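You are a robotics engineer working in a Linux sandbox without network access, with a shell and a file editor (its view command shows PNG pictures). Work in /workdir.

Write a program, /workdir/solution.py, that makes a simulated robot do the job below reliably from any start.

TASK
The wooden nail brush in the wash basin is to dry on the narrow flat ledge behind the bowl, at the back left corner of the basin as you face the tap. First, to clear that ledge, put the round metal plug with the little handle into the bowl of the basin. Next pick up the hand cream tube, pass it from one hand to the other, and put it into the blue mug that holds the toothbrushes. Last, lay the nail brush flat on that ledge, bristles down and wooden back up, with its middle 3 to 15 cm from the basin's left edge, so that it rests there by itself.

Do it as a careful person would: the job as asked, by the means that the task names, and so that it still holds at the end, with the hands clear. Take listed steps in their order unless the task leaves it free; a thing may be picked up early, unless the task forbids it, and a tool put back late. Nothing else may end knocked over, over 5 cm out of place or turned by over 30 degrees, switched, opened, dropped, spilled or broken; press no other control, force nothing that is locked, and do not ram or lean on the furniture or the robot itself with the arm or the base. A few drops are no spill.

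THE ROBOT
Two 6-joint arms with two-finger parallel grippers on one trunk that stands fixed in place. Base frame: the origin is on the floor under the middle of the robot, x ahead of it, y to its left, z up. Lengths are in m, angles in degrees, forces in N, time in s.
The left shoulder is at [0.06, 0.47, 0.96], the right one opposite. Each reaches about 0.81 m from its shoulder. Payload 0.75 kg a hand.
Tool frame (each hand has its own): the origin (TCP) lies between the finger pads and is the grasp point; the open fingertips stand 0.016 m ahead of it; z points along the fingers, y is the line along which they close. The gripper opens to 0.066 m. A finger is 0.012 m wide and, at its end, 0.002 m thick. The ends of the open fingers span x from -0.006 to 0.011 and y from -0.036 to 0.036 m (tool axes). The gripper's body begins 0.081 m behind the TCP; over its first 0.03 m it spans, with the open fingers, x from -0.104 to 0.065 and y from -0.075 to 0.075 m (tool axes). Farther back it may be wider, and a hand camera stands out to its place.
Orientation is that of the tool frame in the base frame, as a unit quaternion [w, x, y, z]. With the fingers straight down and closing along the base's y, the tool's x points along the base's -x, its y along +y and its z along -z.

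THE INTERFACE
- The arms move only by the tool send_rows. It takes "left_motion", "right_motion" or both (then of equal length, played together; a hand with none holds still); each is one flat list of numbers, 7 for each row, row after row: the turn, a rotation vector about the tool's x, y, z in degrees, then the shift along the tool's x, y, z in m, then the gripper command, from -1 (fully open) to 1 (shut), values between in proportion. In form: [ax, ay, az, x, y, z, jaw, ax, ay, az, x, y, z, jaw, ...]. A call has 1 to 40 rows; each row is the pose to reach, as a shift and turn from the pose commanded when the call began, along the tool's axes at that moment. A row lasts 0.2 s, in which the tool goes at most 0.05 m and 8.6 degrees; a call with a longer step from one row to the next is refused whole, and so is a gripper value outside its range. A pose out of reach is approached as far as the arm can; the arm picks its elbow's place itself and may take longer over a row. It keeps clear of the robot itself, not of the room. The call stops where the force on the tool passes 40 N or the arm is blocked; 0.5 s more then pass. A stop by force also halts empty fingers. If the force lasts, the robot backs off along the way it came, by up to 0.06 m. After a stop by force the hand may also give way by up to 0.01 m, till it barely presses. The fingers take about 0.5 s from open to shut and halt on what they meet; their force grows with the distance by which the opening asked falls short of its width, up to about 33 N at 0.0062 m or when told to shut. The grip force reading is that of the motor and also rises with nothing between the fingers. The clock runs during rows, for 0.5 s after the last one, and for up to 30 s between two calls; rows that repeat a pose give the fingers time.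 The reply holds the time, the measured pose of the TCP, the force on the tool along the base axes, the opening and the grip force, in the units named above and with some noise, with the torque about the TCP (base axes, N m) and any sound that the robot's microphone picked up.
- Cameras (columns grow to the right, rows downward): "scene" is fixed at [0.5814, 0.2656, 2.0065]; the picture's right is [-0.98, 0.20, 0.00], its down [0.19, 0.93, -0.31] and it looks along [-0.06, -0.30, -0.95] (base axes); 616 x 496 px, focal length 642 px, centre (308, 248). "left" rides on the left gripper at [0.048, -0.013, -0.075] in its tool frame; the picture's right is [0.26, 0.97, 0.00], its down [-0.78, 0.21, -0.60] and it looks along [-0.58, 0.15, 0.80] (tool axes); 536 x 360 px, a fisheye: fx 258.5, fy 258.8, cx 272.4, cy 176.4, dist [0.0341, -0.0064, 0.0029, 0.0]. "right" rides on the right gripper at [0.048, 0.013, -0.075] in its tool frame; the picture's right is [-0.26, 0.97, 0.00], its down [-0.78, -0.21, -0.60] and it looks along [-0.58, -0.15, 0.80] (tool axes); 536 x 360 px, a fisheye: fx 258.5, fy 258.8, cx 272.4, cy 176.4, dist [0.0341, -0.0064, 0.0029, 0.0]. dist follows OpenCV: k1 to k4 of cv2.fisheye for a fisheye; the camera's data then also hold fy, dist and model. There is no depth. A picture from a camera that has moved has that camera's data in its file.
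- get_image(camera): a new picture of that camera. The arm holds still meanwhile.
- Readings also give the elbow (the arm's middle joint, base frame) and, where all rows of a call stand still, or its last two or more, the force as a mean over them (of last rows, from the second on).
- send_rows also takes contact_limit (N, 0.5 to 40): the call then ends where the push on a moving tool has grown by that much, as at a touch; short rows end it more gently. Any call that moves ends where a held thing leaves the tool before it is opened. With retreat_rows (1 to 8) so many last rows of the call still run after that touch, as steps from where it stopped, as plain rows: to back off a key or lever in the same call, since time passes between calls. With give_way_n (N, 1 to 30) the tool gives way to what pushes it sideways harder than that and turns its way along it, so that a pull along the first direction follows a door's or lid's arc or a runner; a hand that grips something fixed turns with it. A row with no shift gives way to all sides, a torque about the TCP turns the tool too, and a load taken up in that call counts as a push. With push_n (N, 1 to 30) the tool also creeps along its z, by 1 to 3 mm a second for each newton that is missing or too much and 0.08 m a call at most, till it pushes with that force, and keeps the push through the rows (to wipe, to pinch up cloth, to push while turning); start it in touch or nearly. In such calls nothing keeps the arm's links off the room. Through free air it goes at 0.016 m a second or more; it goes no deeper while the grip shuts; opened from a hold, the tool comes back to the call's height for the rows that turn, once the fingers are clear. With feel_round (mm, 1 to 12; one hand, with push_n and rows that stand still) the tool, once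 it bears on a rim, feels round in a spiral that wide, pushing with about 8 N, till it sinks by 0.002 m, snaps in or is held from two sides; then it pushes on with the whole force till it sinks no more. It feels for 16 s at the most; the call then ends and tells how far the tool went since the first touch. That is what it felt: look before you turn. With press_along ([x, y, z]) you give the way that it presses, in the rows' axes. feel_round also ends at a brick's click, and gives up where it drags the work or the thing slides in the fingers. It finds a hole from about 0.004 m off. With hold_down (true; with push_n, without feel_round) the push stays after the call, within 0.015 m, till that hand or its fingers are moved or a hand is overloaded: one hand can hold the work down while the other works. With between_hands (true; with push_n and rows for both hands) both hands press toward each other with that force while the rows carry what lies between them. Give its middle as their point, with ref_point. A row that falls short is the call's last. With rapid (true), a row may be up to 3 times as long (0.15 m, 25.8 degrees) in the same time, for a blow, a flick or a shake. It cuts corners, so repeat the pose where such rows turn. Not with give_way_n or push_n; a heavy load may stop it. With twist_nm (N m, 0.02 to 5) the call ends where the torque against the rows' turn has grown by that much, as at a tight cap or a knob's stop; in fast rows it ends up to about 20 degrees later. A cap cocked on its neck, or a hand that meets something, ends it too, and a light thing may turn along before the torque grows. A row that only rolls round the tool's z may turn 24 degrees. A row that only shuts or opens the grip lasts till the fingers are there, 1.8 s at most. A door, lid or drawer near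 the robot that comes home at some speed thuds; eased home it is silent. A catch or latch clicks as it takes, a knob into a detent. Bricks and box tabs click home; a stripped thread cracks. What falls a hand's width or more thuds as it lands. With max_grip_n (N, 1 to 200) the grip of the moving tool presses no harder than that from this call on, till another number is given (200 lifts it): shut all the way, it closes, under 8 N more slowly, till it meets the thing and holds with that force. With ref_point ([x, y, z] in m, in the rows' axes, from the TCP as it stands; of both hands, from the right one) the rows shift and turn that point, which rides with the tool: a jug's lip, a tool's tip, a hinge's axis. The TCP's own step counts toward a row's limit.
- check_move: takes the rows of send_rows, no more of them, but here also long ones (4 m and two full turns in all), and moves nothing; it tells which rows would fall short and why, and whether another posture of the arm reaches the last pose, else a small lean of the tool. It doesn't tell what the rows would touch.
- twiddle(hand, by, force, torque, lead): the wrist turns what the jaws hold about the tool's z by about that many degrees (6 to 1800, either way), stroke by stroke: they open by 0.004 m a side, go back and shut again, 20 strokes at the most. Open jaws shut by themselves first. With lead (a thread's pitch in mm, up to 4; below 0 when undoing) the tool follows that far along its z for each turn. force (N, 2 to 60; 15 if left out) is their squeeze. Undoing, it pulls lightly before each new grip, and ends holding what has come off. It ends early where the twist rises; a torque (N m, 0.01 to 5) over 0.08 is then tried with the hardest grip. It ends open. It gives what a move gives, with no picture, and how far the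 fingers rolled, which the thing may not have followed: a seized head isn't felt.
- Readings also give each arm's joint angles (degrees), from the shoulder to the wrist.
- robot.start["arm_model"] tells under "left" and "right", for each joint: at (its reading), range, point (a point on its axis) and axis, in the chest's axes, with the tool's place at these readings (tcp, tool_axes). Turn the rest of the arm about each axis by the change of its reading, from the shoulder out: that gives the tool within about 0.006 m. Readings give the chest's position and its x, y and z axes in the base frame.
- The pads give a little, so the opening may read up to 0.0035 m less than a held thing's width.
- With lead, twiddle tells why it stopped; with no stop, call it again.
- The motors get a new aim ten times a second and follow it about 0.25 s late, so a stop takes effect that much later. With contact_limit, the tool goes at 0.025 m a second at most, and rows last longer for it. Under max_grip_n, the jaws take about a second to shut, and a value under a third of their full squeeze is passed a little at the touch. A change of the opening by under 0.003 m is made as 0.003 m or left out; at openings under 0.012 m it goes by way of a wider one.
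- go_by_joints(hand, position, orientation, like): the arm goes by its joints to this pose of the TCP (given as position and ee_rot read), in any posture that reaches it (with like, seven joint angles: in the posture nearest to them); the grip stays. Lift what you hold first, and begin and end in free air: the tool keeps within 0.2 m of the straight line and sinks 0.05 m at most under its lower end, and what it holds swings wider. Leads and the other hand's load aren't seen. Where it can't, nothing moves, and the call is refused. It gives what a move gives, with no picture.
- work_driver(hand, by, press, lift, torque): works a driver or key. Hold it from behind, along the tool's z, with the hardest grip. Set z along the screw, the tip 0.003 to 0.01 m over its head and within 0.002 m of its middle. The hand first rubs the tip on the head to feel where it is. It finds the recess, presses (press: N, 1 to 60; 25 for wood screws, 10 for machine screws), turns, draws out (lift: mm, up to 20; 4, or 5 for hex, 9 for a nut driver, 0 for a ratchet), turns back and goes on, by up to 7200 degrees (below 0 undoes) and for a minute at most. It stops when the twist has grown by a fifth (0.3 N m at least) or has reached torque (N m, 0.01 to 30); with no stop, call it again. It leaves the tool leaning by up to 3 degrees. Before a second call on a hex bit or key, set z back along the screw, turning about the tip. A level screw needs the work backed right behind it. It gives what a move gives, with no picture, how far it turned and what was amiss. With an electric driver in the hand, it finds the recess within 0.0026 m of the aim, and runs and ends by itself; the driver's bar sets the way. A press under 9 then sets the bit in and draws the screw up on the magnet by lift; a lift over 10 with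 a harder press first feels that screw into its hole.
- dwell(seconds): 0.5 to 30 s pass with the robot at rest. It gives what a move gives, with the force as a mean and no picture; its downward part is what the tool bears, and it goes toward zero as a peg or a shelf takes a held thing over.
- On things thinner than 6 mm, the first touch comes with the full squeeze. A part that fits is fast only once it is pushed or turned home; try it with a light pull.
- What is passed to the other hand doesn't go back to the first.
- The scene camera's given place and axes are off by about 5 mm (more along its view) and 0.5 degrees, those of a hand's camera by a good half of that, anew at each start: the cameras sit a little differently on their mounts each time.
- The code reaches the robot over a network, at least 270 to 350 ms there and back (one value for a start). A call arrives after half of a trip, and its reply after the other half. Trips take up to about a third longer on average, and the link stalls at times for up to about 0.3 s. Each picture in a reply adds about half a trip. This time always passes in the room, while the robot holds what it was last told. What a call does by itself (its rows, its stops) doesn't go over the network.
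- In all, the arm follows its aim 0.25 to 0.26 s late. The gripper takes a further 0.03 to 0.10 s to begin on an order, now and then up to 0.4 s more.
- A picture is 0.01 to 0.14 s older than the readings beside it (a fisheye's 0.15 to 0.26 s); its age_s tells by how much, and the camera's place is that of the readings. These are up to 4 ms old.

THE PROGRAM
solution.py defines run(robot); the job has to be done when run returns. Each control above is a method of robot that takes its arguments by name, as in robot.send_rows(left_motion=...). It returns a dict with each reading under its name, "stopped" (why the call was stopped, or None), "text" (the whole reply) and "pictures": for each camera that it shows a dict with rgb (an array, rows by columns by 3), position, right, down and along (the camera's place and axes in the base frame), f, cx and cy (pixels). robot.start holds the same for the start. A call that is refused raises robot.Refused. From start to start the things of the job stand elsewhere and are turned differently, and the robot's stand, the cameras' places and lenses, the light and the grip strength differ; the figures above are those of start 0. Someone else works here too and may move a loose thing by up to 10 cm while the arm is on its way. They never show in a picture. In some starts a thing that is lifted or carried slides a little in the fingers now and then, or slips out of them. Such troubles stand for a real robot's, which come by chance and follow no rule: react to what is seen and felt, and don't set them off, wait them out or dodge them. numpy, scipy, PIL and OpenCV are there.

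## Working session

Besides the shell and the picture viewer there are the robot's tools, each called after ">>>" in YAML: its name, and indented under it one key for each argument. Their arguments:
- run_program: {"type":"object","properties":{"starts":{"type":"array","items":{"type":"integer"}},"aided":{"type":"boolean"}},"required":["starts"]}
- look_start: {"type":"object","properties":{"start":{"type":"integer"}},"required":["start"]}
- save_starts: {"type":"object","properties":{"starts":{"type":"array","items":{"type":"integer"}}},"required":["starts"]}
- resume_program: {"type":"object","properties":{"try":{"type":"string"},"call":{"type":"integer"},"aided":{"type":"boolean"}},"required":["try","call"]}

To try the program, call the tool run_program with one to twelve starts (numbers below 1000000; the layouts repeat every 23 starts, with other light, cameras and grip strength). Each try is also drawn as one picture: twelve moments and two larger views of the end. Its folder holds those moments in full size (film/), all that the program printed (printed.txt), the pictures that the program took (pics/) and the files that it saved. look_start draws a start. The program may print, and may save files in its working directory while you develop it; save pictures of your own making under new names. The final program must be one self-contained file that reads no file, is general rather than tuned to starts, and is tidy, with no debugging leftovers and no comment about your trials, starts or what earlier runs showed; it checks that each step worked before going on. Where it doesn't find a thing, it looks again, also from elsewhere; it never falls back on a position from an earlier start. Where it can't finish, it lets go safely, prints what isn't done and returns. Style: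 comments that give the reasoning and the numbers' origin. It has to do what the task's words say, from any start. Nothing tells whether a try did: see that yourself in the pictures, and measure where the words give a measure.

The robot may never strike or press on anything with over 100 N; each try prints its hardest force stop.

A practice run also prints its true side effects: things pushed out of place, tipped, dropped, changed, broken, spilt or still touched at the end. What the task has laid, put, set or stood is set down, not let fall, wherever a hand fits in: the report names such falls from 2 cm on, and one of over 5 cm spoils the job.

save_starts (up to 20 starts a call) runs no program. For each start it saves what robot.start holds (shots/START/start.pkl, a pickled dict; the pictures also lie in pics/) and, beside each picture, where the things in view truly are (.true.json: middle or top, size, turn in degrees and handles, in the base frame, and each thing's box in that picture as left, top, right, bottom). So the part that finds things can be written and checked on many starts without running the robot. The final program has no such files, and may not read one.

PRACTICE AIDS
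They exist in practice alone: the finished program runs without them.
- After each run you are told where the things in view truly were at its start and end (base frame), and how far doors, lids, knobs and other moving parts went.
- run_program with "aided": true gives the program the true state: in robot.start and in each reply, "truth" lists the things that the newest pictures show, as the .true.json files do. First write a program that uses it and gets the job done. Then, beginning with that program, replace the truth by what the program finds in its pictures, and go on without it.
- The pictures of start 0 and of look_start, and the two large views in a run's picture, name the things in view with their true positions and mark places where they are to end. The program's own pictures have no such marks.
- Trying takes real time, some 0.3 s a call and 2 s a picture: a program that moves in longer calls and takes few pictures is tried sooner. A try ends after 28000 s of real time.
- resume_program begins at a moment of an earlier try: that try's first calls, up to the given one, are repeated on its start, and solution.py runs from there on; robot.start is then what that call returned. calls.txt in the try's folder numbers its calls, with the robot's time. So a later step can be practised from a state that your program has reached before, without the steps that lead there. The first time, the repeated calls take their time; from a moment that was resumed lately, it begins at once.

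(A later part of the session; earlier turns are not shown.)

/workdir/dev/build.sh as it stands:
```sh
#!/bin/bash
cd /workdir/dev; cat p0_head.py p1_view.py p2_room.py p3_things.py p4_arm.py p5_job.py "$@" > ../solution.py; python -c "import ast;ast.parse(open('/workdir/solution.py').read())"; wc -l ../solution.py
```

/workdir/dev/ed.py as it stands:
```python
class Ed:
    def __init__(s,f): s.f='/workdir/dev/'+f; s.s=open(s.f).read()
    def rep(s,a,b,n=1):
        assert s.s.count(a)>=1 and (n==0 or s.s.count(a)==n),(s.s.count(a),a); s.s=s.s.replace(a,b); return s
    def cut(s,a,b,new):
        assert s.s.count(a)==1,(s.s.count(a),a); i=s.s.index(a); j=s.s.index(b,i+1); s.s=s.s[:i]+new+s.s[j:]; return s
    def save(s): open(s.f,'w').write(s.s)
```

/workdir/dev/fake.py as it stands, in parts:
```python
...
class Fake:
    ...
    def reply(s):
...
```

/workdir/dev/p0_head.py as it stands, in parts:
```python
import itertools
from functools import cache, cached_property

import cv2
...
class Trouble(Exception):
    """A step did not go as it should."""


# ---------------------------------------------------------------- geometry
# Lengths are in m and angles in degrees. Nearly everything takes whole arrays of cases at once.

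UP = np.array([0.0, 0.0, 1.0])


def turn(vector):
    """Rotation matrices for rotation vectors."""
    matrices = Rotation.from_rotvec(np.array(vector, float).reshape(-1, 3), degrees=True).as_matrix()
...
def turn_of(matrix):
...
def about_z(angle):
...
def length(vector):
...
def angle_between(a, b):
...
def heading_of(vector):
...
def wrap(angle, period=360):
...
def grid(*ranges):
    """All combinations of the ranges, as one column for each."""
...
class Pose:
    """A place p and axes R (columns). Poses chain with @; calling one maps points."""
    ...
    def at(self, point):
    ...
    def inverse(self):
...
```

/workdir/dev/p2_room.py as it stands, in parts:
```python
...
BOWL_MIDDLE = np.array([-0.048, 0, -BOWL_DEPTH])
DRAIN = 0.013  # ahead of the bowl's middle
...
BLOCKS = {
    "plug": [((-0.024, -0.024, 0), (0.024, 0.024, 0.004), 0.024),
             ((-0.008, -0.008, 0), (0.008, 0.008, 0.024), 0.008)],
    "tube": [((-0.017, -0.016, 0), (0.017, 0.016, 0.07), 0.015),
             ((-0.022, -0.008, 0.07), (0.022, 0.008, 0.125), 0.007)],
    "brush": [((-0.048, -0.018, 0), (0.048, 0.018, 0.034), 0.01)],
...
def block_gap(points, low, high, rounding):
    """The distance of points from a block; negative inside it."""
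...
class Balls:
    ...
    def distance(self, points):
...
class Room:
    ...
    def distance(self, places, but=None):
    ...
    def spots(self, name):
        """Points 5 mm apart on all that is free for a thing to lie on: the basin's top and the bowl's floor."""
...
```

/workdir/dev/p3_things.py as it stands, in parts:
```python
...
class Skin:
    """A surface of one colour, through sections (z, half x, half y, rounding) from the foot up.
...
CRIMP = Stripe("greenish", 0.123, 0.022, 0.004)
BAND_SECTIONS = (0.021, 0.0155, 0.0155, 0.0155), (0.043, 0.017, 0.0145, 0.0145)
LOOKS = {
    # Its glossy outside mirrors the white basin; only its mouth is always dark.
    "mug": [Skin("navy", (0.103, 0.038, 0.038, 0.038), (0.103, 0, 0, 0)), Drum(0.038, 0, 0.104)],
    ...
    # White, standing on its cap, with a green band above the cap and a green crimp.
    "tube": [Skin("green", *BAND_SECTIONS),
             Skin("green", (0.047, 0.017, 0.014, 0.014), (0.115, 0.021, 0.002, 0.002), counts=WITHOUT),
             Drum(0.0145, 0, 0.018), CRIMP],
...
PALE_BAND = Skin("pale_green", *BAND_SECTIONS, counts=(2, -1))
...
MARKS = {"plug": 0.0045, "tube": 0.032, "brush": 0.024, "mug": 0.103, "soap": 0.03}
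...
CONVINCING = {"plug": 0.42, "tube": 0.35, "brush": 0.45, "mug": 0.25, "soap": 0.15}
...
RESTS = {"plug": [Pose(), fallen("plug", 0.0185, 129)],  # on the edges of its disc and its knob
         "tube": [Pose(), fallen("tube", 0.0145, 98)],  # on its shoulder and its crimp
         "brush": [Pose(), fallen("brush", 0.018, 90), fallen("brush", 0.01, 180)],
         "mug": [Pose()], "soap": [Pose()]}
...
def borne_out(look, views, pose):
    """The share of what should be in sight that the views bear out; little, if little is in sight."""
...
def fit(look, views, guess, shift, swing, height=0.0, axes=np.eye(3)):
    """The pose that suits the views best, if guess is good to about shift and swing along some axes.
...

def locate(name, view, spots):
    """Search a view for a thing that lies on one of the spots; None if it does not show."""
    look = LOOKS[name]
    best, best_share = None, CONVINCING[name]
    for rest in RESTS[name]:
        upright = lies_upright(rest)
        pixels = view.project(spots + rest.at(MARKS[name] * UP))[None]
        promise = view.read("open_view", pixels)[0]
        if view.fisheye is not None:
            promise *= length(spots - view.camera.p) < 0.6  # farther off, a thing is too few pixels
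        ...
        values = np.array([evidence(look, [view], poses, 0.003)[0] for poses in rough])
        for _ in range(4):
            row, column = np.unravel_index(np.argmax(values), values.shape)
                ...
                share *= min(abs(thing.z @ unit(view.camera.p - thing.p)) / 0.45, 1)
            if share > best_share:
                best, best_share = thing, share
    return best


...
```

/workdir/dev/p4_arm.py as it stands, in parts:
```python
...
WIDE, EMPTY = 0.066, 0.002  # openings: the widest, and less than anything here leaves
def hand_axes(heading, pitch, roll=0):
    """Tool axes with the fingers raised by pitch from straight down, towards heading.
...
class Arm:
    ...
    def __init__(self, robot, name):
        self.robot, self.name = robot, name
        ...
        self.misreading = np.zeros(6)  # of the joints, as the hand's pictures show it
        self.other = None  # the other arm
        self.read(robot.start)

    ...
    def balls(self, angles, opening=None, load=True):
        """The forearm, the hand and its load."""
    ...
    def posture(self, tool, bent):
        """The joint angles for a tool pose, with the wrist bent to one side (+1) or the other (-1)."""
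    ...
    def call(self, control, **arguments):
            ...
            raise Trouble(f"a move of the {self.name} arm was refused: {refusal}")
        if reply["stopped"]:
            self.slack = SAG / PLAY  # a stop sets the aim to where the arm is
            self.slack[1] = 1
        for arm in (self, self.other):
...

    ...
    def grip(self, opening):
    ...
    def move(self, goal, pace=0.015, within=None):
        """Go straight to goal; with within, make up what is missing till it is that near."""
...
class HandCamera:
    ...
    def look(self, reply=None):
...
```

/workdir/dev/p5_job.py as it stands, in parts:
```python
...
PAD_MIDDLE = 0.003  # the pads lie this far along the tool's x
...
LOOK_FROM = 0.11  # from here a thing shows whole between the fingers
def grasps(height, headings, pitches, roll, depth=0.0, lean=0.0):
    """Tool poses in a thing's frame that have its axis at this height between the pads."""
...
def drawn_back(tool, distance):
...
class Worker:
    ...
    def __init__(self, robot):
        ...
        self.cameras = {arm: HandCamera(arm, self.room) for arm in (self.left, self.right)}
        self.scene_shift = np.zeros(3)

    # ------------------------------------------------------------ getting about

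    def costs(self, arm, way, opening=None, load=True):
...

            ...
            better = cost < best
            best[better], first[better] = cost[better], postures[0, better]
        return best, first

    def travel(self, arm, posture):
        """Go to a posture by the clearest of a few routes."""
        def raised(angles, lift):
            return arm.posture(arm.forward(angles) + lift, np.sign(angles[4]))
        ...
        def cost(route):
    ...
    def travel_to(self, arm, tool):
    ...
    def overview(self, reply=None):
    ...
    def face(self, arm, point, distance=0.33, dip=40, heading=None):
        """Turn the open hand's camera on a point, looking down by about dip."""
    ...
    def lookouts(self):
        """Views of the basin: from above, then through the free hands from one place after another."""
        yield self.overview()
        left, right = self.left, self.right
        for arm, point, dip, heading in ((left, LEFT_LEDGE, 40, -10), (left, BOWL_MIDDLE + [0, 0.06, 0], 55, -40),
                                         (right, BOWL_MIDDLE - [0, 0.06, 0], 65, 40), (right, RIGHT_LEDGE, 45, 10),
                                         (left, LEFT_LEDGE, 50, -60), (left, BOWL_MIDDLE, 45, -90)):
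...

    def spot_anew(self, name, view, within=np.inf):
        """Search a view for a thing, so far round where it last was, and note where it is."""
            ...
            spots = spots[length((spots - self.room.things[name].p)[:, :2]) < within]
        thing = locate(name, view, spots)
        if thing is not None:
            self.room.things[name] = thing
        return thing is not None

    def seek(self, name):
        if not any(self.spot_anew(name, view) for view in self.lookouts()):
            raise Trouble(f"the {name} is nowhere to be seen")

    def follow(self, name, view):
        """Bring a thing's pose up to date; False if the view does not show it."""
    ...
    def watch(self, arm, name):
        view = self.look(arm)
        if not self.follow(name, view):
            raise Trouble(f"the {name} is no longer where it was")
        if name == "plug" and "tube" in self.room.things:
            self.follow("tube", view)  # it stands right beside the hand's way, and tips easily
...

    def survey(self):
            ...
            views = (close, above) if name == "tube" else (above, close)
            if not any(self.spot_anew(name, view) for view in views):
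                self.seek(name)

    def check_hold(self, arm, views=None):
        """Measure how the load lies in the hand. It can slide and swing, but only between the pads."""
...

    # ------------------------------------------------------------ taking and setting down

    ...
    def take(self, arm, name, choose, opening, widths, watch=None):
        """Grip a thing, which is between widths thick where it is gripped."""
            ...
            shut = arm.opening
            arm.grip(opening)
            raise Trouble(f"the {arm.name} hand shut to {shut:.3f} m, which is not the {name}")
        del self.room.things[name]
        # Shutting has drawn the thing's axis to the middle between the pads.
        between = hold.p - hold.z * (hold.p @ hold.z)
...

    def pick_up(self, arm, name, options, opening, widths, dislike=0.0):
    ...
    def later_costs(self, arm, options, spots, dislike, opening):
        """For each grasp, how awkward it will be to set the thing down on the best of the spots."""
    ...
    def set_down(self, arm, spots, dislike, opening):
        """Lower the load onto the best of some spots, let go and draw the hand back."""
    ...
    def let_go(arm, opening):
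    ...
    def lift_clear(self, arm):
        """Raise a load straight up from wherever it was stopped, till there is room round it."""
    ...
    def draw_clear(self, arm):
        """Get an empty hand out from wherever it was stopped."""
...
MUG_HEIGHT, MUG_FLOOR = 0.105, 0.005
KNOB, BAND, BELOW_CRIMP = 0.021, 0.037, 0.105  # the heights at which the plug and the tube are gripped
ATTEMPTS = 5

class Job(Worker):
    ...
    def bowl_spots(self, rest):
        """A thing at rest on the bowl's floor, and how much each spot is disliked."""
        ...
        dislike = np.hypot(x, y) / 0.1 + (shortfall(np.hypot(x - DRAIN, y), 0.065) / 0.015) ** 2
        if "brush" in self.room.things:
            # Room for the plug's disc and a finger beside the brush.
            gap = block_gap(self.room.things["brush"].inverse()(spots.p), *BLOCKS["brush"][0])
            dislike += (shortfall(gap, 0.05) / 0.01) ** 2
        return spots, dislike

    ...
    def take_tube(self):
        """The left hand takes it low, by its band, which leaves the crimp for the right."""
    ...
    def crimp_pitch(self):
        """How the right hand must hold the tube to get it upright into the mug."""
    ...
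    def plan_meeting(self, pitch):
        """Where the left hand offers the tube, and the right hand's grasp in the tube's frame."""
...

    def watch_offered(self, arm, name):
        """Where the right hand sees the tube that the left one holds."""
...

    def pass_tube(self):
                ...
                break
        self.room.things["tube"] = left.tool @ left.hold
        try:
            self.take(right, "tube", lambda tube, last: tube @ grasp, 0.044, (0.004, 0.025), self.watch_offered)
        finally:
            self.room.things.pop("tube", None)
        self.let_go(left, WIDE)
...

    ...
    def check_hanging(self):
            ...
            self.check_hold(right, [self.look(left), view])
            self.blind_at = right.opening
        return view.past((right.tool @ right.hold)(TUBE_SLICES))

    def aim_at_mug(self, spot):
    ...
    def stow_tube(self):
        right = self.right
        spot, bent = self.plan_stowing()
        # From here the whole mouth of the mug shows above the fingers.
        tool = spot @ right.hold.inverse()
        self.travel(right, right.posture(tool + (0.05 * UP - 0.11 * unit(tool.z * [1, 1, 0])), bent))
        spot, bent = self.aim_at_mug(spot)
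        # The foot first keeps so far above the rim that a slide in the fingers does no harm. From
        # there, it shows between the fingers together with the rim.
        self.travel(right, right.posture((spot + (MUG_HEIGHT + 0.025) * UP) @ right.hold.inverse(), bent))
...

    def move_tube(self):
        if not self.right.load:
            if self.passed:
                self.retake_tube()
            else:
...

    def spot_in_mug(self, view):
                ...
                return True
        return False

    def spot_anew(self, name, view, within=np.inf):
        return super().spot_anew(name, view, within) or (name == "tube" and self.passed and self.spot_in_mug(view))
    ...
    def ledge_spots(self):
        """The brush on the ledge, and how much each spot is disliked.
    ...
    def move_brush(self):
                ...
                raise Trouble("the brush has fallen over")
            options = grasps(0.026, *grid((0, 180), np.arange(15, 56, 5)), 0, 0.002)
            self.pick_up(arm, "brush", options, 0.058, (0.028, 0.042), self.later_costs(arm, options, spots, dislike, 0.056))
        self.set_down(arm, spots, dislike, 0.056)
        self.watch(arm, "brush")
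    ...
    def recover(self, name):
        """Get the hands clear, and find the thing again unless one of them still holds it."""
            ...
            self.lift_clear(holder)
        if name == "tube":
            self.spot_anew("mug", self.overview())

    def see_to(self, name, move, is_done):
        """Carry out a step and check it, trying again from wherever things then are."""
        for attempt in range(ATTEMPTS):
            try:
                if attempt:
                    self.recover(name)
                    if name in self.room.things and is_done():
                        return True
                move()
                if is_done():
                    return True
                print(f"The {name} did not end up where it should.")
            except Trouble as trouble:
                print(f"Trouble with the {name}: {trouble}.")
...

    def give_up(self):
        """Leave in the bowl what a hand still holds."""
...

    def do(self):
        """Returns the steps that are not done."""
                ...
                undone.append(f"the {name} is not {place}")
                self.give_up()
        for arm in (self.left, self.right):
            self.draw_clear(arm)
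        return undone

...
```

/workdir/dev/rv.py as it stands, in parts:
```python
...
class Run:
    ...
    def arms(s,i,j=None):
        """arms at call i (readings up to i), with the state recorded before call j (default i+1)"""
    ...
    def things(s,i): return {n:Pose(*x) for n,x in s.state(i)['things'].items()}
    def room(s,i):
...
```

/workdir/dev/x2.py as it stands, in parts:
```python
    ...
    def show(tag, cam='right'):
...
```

```bash
cd /workdir/dev; export OMP_NUM_THREADS=1 OPENBLAS_NUM_THREADS=1; python - <<'E'
from ed import Ed
e=Ed('p4_arm.py')
e.rep('''        self.other = None  # the other arm
''','''        self.snags = []  # the tool poses at which it was stopped
        self.other = None  # the other arm
''')
e.rep('''        if reply["stopped"]:
            raise Trouble(f"the {self.name} arm was stopped''','''        if reply["stopped"]:
            self.snags.append(self.tool)
            raise Trouble(f"the {self.name} arm was stopped''').save()
e=Ed('p5_job.py')
e.rep('''            best[better], first[better] = cost[better], postures[0, better]
        return best, first
''','''            best[better], first[better] = cost[better], postures[0, better]
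        for snag in arm.snags:
            apart = np.hypot(length(way[-1].p - snag.p) / 0.05, length(turn_of(way[-1].R @ snag.R.T)) / 12)
            best += 20 * np.exp(-apart ** 2)
        return best, first
''')
e.rep('''        self.scene_shift = np.zeros(3)
''','''        self.scene_shift = np.zeros(3)
        # Places at which something else may pass for a thing, as the drain does for the plug.
        self.decoys = [("plug", self.room.basin.at(BOWL_MIDDLE + [DRAIN, 0, 0]))]
''')
e.rep('''        thing = locate(name, view, spots)
        if thing is not None:
''','''        thing = locate(name, view, spots, [place for taken_for, place in self.decoys if taken_for == name])
        if thing is not None:
''')
e.rep('''        if not any(self.spot_anew(name, view) for view in self.lookouts()):
            raise''','''        if not any(self.spot_anew(name, view) for view in self.lookouts()):
            self.decoys = []  # it may be at one of these after all
            raise''')
e.rep('''        if not self.follow(name, view):
            raise Trouble(f"the {name} is no longer''','''        if not self.follow(name, view):
            self.decoys.append((name, self.room.things[name].at(MARKS[name] * UP)))
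            raise Trouble(f"the {name} is no longer''')
e.cut('''    def check_hold(self, arm, views=None):''','''    # ------------------------------------------------------------ taking and setting down''','''    def check_hold(self, arm):
        """Measure how the load lies in the hand. It can slide and swing, but only between the pads."""
        views = [self.look(arm)]
        pads = arm.hold.inverse().p[2]
        thing = fit(LOOKS[arm.load], views, arm.tool @ arm.hold, (0.007, 0.002, 0.006), (3, 10, 3), pads, arm.tool.R)
        if borne_out(LOOKS[arm.load], views, thing) > 0.7 * CONVINCING[arm.load]:  # the fingers hide part of it
            arm.hold = arm.tool.inverse() @ thing

''')
e.rep('''            arm.grip(opening)
            raise Trouble(f"the {arm.name} hand shut''','''            arm.grip(opening)
            if shut < EMPTY:
                self.decoys.append((name, thing.at(MARKS[name] * UP)))
            raise Trouble(f"the {arm.name} hand shut''')
e.cut('''    def watch_offered(self, arm, name):''','''        self.room.things["tube"] = left.tool @ left.hold
''','''    def feel_tube(self, arm):
        """The height on the tube at which a hand holds it.

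        A slide hardly shows to that hand's camera. But above its band the tube is a wedge, 1 mm thinner
        for every 3.2 mm up it, so pads that are closer together lie flat on it at a known height."""
        tool = arm.hold.inverse()
        height = tool.at([PAD_MIDDLE, 0, 0])[2]
        if arm.opening < 0.026:
            before, height = height, 0.139 - 3.2 * arm.opening
            arm.hold = arm.hold @ Pose((before - height) * UP, about_z(wrap(heading_of(tool.y) - 90, 180)))
        return height

    def check_hold(self, arm):
        if arm.load == "tube":
            self.feel_tube(arm)
        else:
            super().check_hold(arm)

    def fit_held_tube(self, arm, look, view, shift, swing):
        """shift and swing are along the tube, across the pads and between them."""
        height = self.feel_tube(arm)
        guess = arm.tool @ arm.hold
        axes = np.c_[guess.z, arm.tool.y, np.cross(guess.z, arm.tool.y)]
        return fit(look, [view], guess, shift, swing, height, axes)

    def see_held_tube(self, arm, proof):
        """Where the other hand sees the tube that this one holds; the part proof must show."""
        view = self.look(arm.other)
        tube = self.fit_held_tube(arm, LOOKS["tube"], view, (0.006, 0.004, 0.005), (10, 12, 4))
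        if borne_out([proof], [view], tube) < 0.35:
            raise Trouble(f"the tube is not where the {arm.name} hand should hold it")
        # The two arms disagree by some millimetres, so only the swing is taken over.
        pads = Pose(self.feel_tube(arm) * UP)
        arm.hold = Pose((arm.hold @ pads).p, arm.tool.R.T @ tube.R) @ pads.inverse()
        return tube

    def inspect_tube(self, arm):
        """Have the other hand look at the held tube from the side."""
        self.face(arm.other, (arm.tool @ arm.hold).at(0.05 * UP), 0.27, 20, heading_of(arm.tool.z) + 90 * arm.side)
        self.see_held_tube(arm, GREEN_BAND)

    def offer_tube(self):
        """Bring the tube before the right hand. Returns that hand's grasp in the tube's frame."""
        left, right = self.left, self.right
        for _ in range(4):
            planned, grasp = self.plan_meeting(self.crimp_pitch())
            self.travel(left, left.posture(planned @ left.hold.inverse(), 1))
            if self.feel_tube(left) > BELOW_CRIMP - 0.035:
                print("The tube has slid so far that it leaves the right hand no room, and is gripped anew.")
                self.inspect_tube(left)
                self.set_down(left, *self.ledge_spots(), 0.044)
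                self.take_tube()
                continue
            right.jaw = WIDE
            self.travel_to(right, drawn_back(left.tool @ left.hold @ grasp, LOOK_FROM))
            tube = self.see_held_tube(left, CRIMP)
            if length(turn_of(tube.R @ planned.R.T)) < 15:  # else it has swung on the way
                return grasp
        raise Trouble("the left hand did not get to hold the tube still")

    def pass_tube(self):
        left, right = self.left, self.right
        grasp = self.offer_tube()
''')
e.rep('''            self.take(right, "tube", lambda tube, last: tube @ grasp, 0.044, (0.004, 0.025), self.watch_offered)
''','''            self.take(right, "tube", lambda tube, last: tube @ grasp, 0.044, (0.004, 0.025),
                      lambda arm, name: self.see_held_tube(left, CRIMP))
''')
e.cut('''        left, right = self.left, self.right
        view = self.look(right)
''','''            self.blind_at = right.opening
''','''        right = self.right
        view = self.look(right)
        tube = self.fit_held_tube(right, [PALE_BAND, CRIMP], view, (0.001, 0.002, 0.006), (3, 10, 3))
        if borne_out([PALE_BAND], [view], tube) > 0.2:
            right.hold, self.blind_at = right.tool.inverse() @ tube, 0
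        elif abs(right.opening - self.blind_at) > 0.001:
            # When it has slid down, the fingers are so close together that they hide its band.
''')
e.rep('''            self.blind_at = right.opening
''','''            self.blind_at = right.opening
            self.inspect_tube(right)
''')
e.cut('''            options = grasps(0.026,''','''        self.set_down(arm, spots, dislike, 0.056)''','''            pitches = np.arange(15, 56, 5)
            later = self.later_costs(arm, grasps(BACK, 0, pitches, 0, 0.002), spots, dislike, 0.056)
            # Near the bowl's side, the hand has to lean away from it and to grip less deeply.
            heading, pitch, depth, lean = grid((0, 180), pitches, (0.002, -0.003), np.arange(-30, 31, 10))
            self.pick_up(arm, "brush", grasps(BACK, heading, pitch, 0, depth, lean), 0.054, (0.028, 0.044),
                         np.interp(pitch, pitches, later) + (lean / 10) ** 2 + (depth < 0))
''')
e.rep('''KNOB, BAND, BELOW_CRIMP = 0.021, 0.037, 0.105  # the heights at which the plug and the tube are gripped
ATTEMPTS = 5''','''KNOB, BAND, BELOW_CRIMP, BACK = 0.021, 0.037, 0.105, 0.026  # the heights at which things are gripped
ATTEMPTS = 6''')
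e.cut('''    def give_up(self):''','''    def do(self):''','''    def leave_in_bowl(self, arm):
        """Set the load down in the bowl, in whichever way it can rest there."""
        for rest in RESTS[arm.load]:
            if arm.load:
                with reported(f"leaving the {arm.load} in the bowl"):
                    self.lift_clear(arm)
                    self.set_down(arm, *self.bowl_spots(rest), WIDE)
        if arm.load:
            # It cannot come to harm or do any from just above the bowl's floor.
            below = self.room.basin.at(BOWL_MIDDLE + [0, 0.06 * arm.side, 0.11])
            self.travel_to(arm, Pose(below, hand_axes(-60 * arm.side, 30)))
            self.let_go(arm, WIDE)

    def clear_hands(self):
        """Leave both hands empty and away from everything."""
        for arm in sorted((self.left, self.right), key=lambda arm: arm.load is not None):
            with reported(f"clearing the {arm.name} hand"):
                if arm.load:
                    self.leave_in_bowl(arm)
                self.draw_clear(arm)

''')
e.cut('''        for attempt in range(ATTEMPTS):
            try:''','''        return False

    def leave_in''','''        for attempt in range(ATTEMPTS):
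            with reported(f"moving the {name}"):
                if attempt or name not in self.room.things:
                    self.recover(name)
                    if name in self.room.things and is_done():
                        return True
                move()
                if is_done():
                    return True
                print(f"The {name} did not end up where it should.")
''')
e.rep('''                self.give_up()
        for arm in (self.left, self.right):
            self.draw_clear(arm)
''','''                self.clear_hands()
        self.clear_hands()
''')
e.rep('''        if name == "tube":
            self.spot_anew("mug", self.overview())
''','''            if name == "tube":
                self.inspect_tube(holder)
        if name == "tube" and not self.spot_anew("mug", self.overview()) and "mug" not in self.room.things:
            self.seek("mug")
''')
e.rep('''            if not any(self.spot_anew(name, view) for view in views):
                self.seek(name)
''','''            if not any(self.spot_anew(name, view) for view in views):
                with reported(f"looking for the {name}"):
                    self.seek(name)
''')
e.rep('''                if attempt or name not in self.room.things:
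''','''                if attempt or not {name, "mug"} <= self.room.things.keys():
''')
e.rep('''        if name == "tube" and not self.spot_anew("mug", self.overview()) and "mug" not in self.room.things:
''','''        if not self.spot_anew("mug", self.overview()) and "mug" not in self.room.things:
''')
e.rep('''        if "brush" in self.room.things:
            # Room for the plug's disc and a finger beside the brush.
            gap = block_gap(self.room.things["brush"].inverse()(spots.p), *BLOCKS["brush"][0])
''','''        for name, thing in self.room.things.items():
            # Room for the plug's disc and a finger beside whatever lies there.
            gap = block_gap(thing.inverse()(spots.p), *BLOCKS[name][0])
''')
e.save()
e=Ed('p0_head.py')
e.rep('''import itertools
''','''import itertools
from contextlib import contextmanager
''')
e.rep('''    """A step did not go as it should."""
''','''    """A step did not go as it should."""


@contextmanager
def reported(doing):
    """Print any trouble, and go on after the block."""
    try:
        yield
    except Trouble as trouble:
        print(f"Trouble in {doing}: {trouble}.")
''').save()
e=Ed('p3_things.py')
e.rep('''LOOKS = {
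''','''GREEN_BAND = Skin("green", *BAND_SECTIONS)
LOOKS = {
''')
e.rep('''    "tube": [Skin("green", *BAND_SECTIONS),
''','''    "tube": [GREEN_BAND,
''')
e.rep('''def locate(name, view, spots):
    """Search a view for a thing that lies on one of the spots; None if it does not show."""''','''def locate(name, view, spots, decoys):
    """Search a view for a thing that lies on one of the spots, but at no decoy; None if it does not show."""''')
e.rep('''            if share > best_share:
''','''            if share > best_share and all(length(thing.at(MARKS[name] * UP) - place) > 0.02 for place in decoys):
''').save()
E
./build.sh devwrap.py; cat build.sh; sed -n '/def recover/,/def see_to/p' p5_job.py
cat > t31.py <<'E'
from rv import *
R=Run('014_start4'); i=[k for k,(t,r) in enumerate(R.L) if 'take_tube/pick_up/check_hold' in t][0]
J=Job.__new__(Job); A=R.arms(i); J.left,J.right=A['left'],A['right']; J.room=R.room(i+1); h0=J.left.hold
for w in (.028,.024,.0215,.019,.016):
    J.left.opening=w; J.left.hold=h0; h=J.feel_tube(J.left); tube,g=J.plan_meeting(J.crimp_pitch())
    a=J.left.balls(J.left.posture(tube@J.left.hold.inverse(),1),load=False); b=J.right.balls(J.right.posture(tube@g,1),.044)
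    print(w,round(h,3),tube.p,'gap',(a.distance(b.places)-b.radii).min().round(4),'skew',heading_of(g.z).round(),'tilt',angle_between(tube.z,UP).round())
E
python t31.py
```

```text
1628 ../solution.py
#!/bin/bash
cd /workdir/dev; cat p0_head.py p1_view.py p2_room.py p3_things.py p4_arm.py p5_job.py "$@" > ../solution.py; python -c "import ast;ast.parse(open('/workdir/solution.py').read())"; wc -l ../solution.py
    def recover(self, name):
        """Get the hands clear, and find the thing again unless one of them still holds it."""
        for arm in (self.right, self.left):
            if not arm.load:
                self.draw_clear(arm)
        holder = next((arm for arm in (self.left, self.right) if arm.load), None)
        if holder is None:
            self.seek(name)
        else:
            self.lift_clear(holder)
            if name == "tube":
                self.inspect_tube(holder)
        if not self.spot_anew("mug", self.overview()) and "mug" not in self.room.things:
            self.seek("mug")

    def see_to(self, name, move, is_done):
0.028 0.038 [ 0.467 -0.05   0.821] gap 0.0187 skew 0.0 tilt 2.0
0.024 0.062 [ 0.44  -0.081  0.815] gap 0.005 skew 1.0 tilt 1.0
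0.0215 0.07 [ 0.41  -0.097  0.812] gap -0.001 skew 19.0 tilt 1.0
0.019 0.078 [ 0.418 -0.062  0.813] gap -0.0043 skew 22.0 tilt 1.0
0.016 0.088 [ 0.419 -0.049  0.812] gap -0.011 skew 20.0 tilt 1.0
```

```bash
cd /workdir/dev; export OMP_NUM_THREADS=1 OPENBLAS_NUM_THREADS=1; python - <<'E'
from ed import Ed
e=Ed('p5_job.py')
e.rep('''            if self.feel_tube(left) > BELOW_CRIMP - 0.035:
''','''            if self.feel_tube(left) > BELOW_CRIMP - 0.04:  # any nearer, and the two hands' fingers would meet
''').save()
E
./build.sh devwrap.py; sed -n '/def check_hanging/,/def aim_at_mug/p;/def see_to/,$p' p5_job.py; python -m pyflakes ../solution.py 2>&1 | head
```

```text
1628 ../solution.py
    def check_hanging(self):
        """Measure how the tube hangs in the right hand. Returns that hand's view past it."""
        right = self.right
        view = self.look(right)
        tube = self.fit_held_tube(right, [PALE_BAND, CRIMP], view, (0.001, 0.002, 0.006), (3, 10, 3))
        if borne_out([PALE_BAND], [view], tube) > 0.2:
            right.hold, self.blind_at = right.tool.inverse() @ tube, 0
        elif abs(right.opening - self.blind_at) > 0.001:
            # When it has slid down, the fingers are so close together that they hide its band.
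            self.blind_at = right.opening
            self.inspect_tube(right)
        return view.past((right.tool @ right.hold)(TUBE_SLICES))

    def aim_at_mug(self, spot):
    def see_to(self, name, move, is_done):
        """Carry out a step and check it, trying again from wherever things then are."""
        for attempt in range(ATTEMPTS):
            with reported(f"moving the {name}"):
                if attempt or not {name, "mug"} <= self.room.things.keys():
                    self.recover(name)
                    if name in self.room.things and is_done():
                        return True
                move()
                if is_done():
                    return True
                print(f"The {name} did not end up where it should.")
        return False

    def leave_in_bowl(self, arm):
        """Set the load down in the bowl, in whichever way it can rest there."""
        for rest in RESTS[arm.load]:
            if arm.load:
                with reported(f"leaving the {arm.load} in the bowl"):
                    self.lift_clear(arm)
                    self.set_down(arm, *self.bowl_spots(rest), WIDE)
        if arm.load:
            # It cannot come to harm or do any from just above the bowl's floor.
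            below = self.room.basin.at(BOWL_MIDDLE + [0, 0.06 * arm.side, 0.11])
            self.travel_to(arm, Pose(below, hand_axes(-60 * arm.side, 30)))
            self.let_go(arm, WIDE)

    def clear_hands(self):
        """Leave both hands empty and away from everything."""
        for arm in sorted((self.left, self.right), key=lambda arm: arm.load is not None):
            with reported(f"clearing the {arm.name} hand"):
                if arm.load:
                    self.leave_in_bowl(arm)
                self.draw_clear(arm)

    def do(self):
        """Returns the steps that are not done."""
        self.survey()
        undone = []
        for name, move, is_done, place in (("plug", self.move_plug, self.plug_is_in_bowl, "in the bowl"),
                                           ("tube", self.move_tube, self.tube_is_in_mug, "in the mug"),
                                           ("brush", self.move_brush, self.brush_is_on_ledge, "flat on the ledge")):
            if not self.see_to(name, move, is_done):
                undone.append(f"the {name} is not {place}")
                self.clear_hands()
        self.clear_hands()
        return undone


def run(robot):
    try:
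        undone = Job(robot).do()
    except Trouble as trouble:
        undone = [f"the job had to be broken off, as {trouble}"]
    print("Not done: " + "; ".join(undone) + "." if undone else "The job is done.")
python3.13: No module named pyflakes
```

```bash
cd /workdir/dev; export OMP_NUM_THREADS=1 OPENBLAS_NUM_THREADS=1; python - <<'E'
from ed import Ed
e=Ed('p5_job.py')
e.rep('''            if name == "tube":
                self.inspect_tube(holder)
        if not self.spot_anew("mug", self.overview()) and "mug" not in self.room.things:
            self.seek("mug")
''','''            if name == "tube":
                with reported("inspecting the tube"):
                    self.inspect_tube(holder)
        if name == "tube":
            self.spot_anew("mug", self.overview())
''')
e.rep('''                if attempt or not {name, "mug"} <= self.room.things.keys():
''','''                if attempt or name not in self.room.things:
''')
e.rep('''    def move_tube(self):
''','''    def move_tube(self):
        if "mug" not in self.room.things:
            self.seek("mug")
''').save()
E
./build.sh devwrap.py
```

```text
1631 ../solution.py
```

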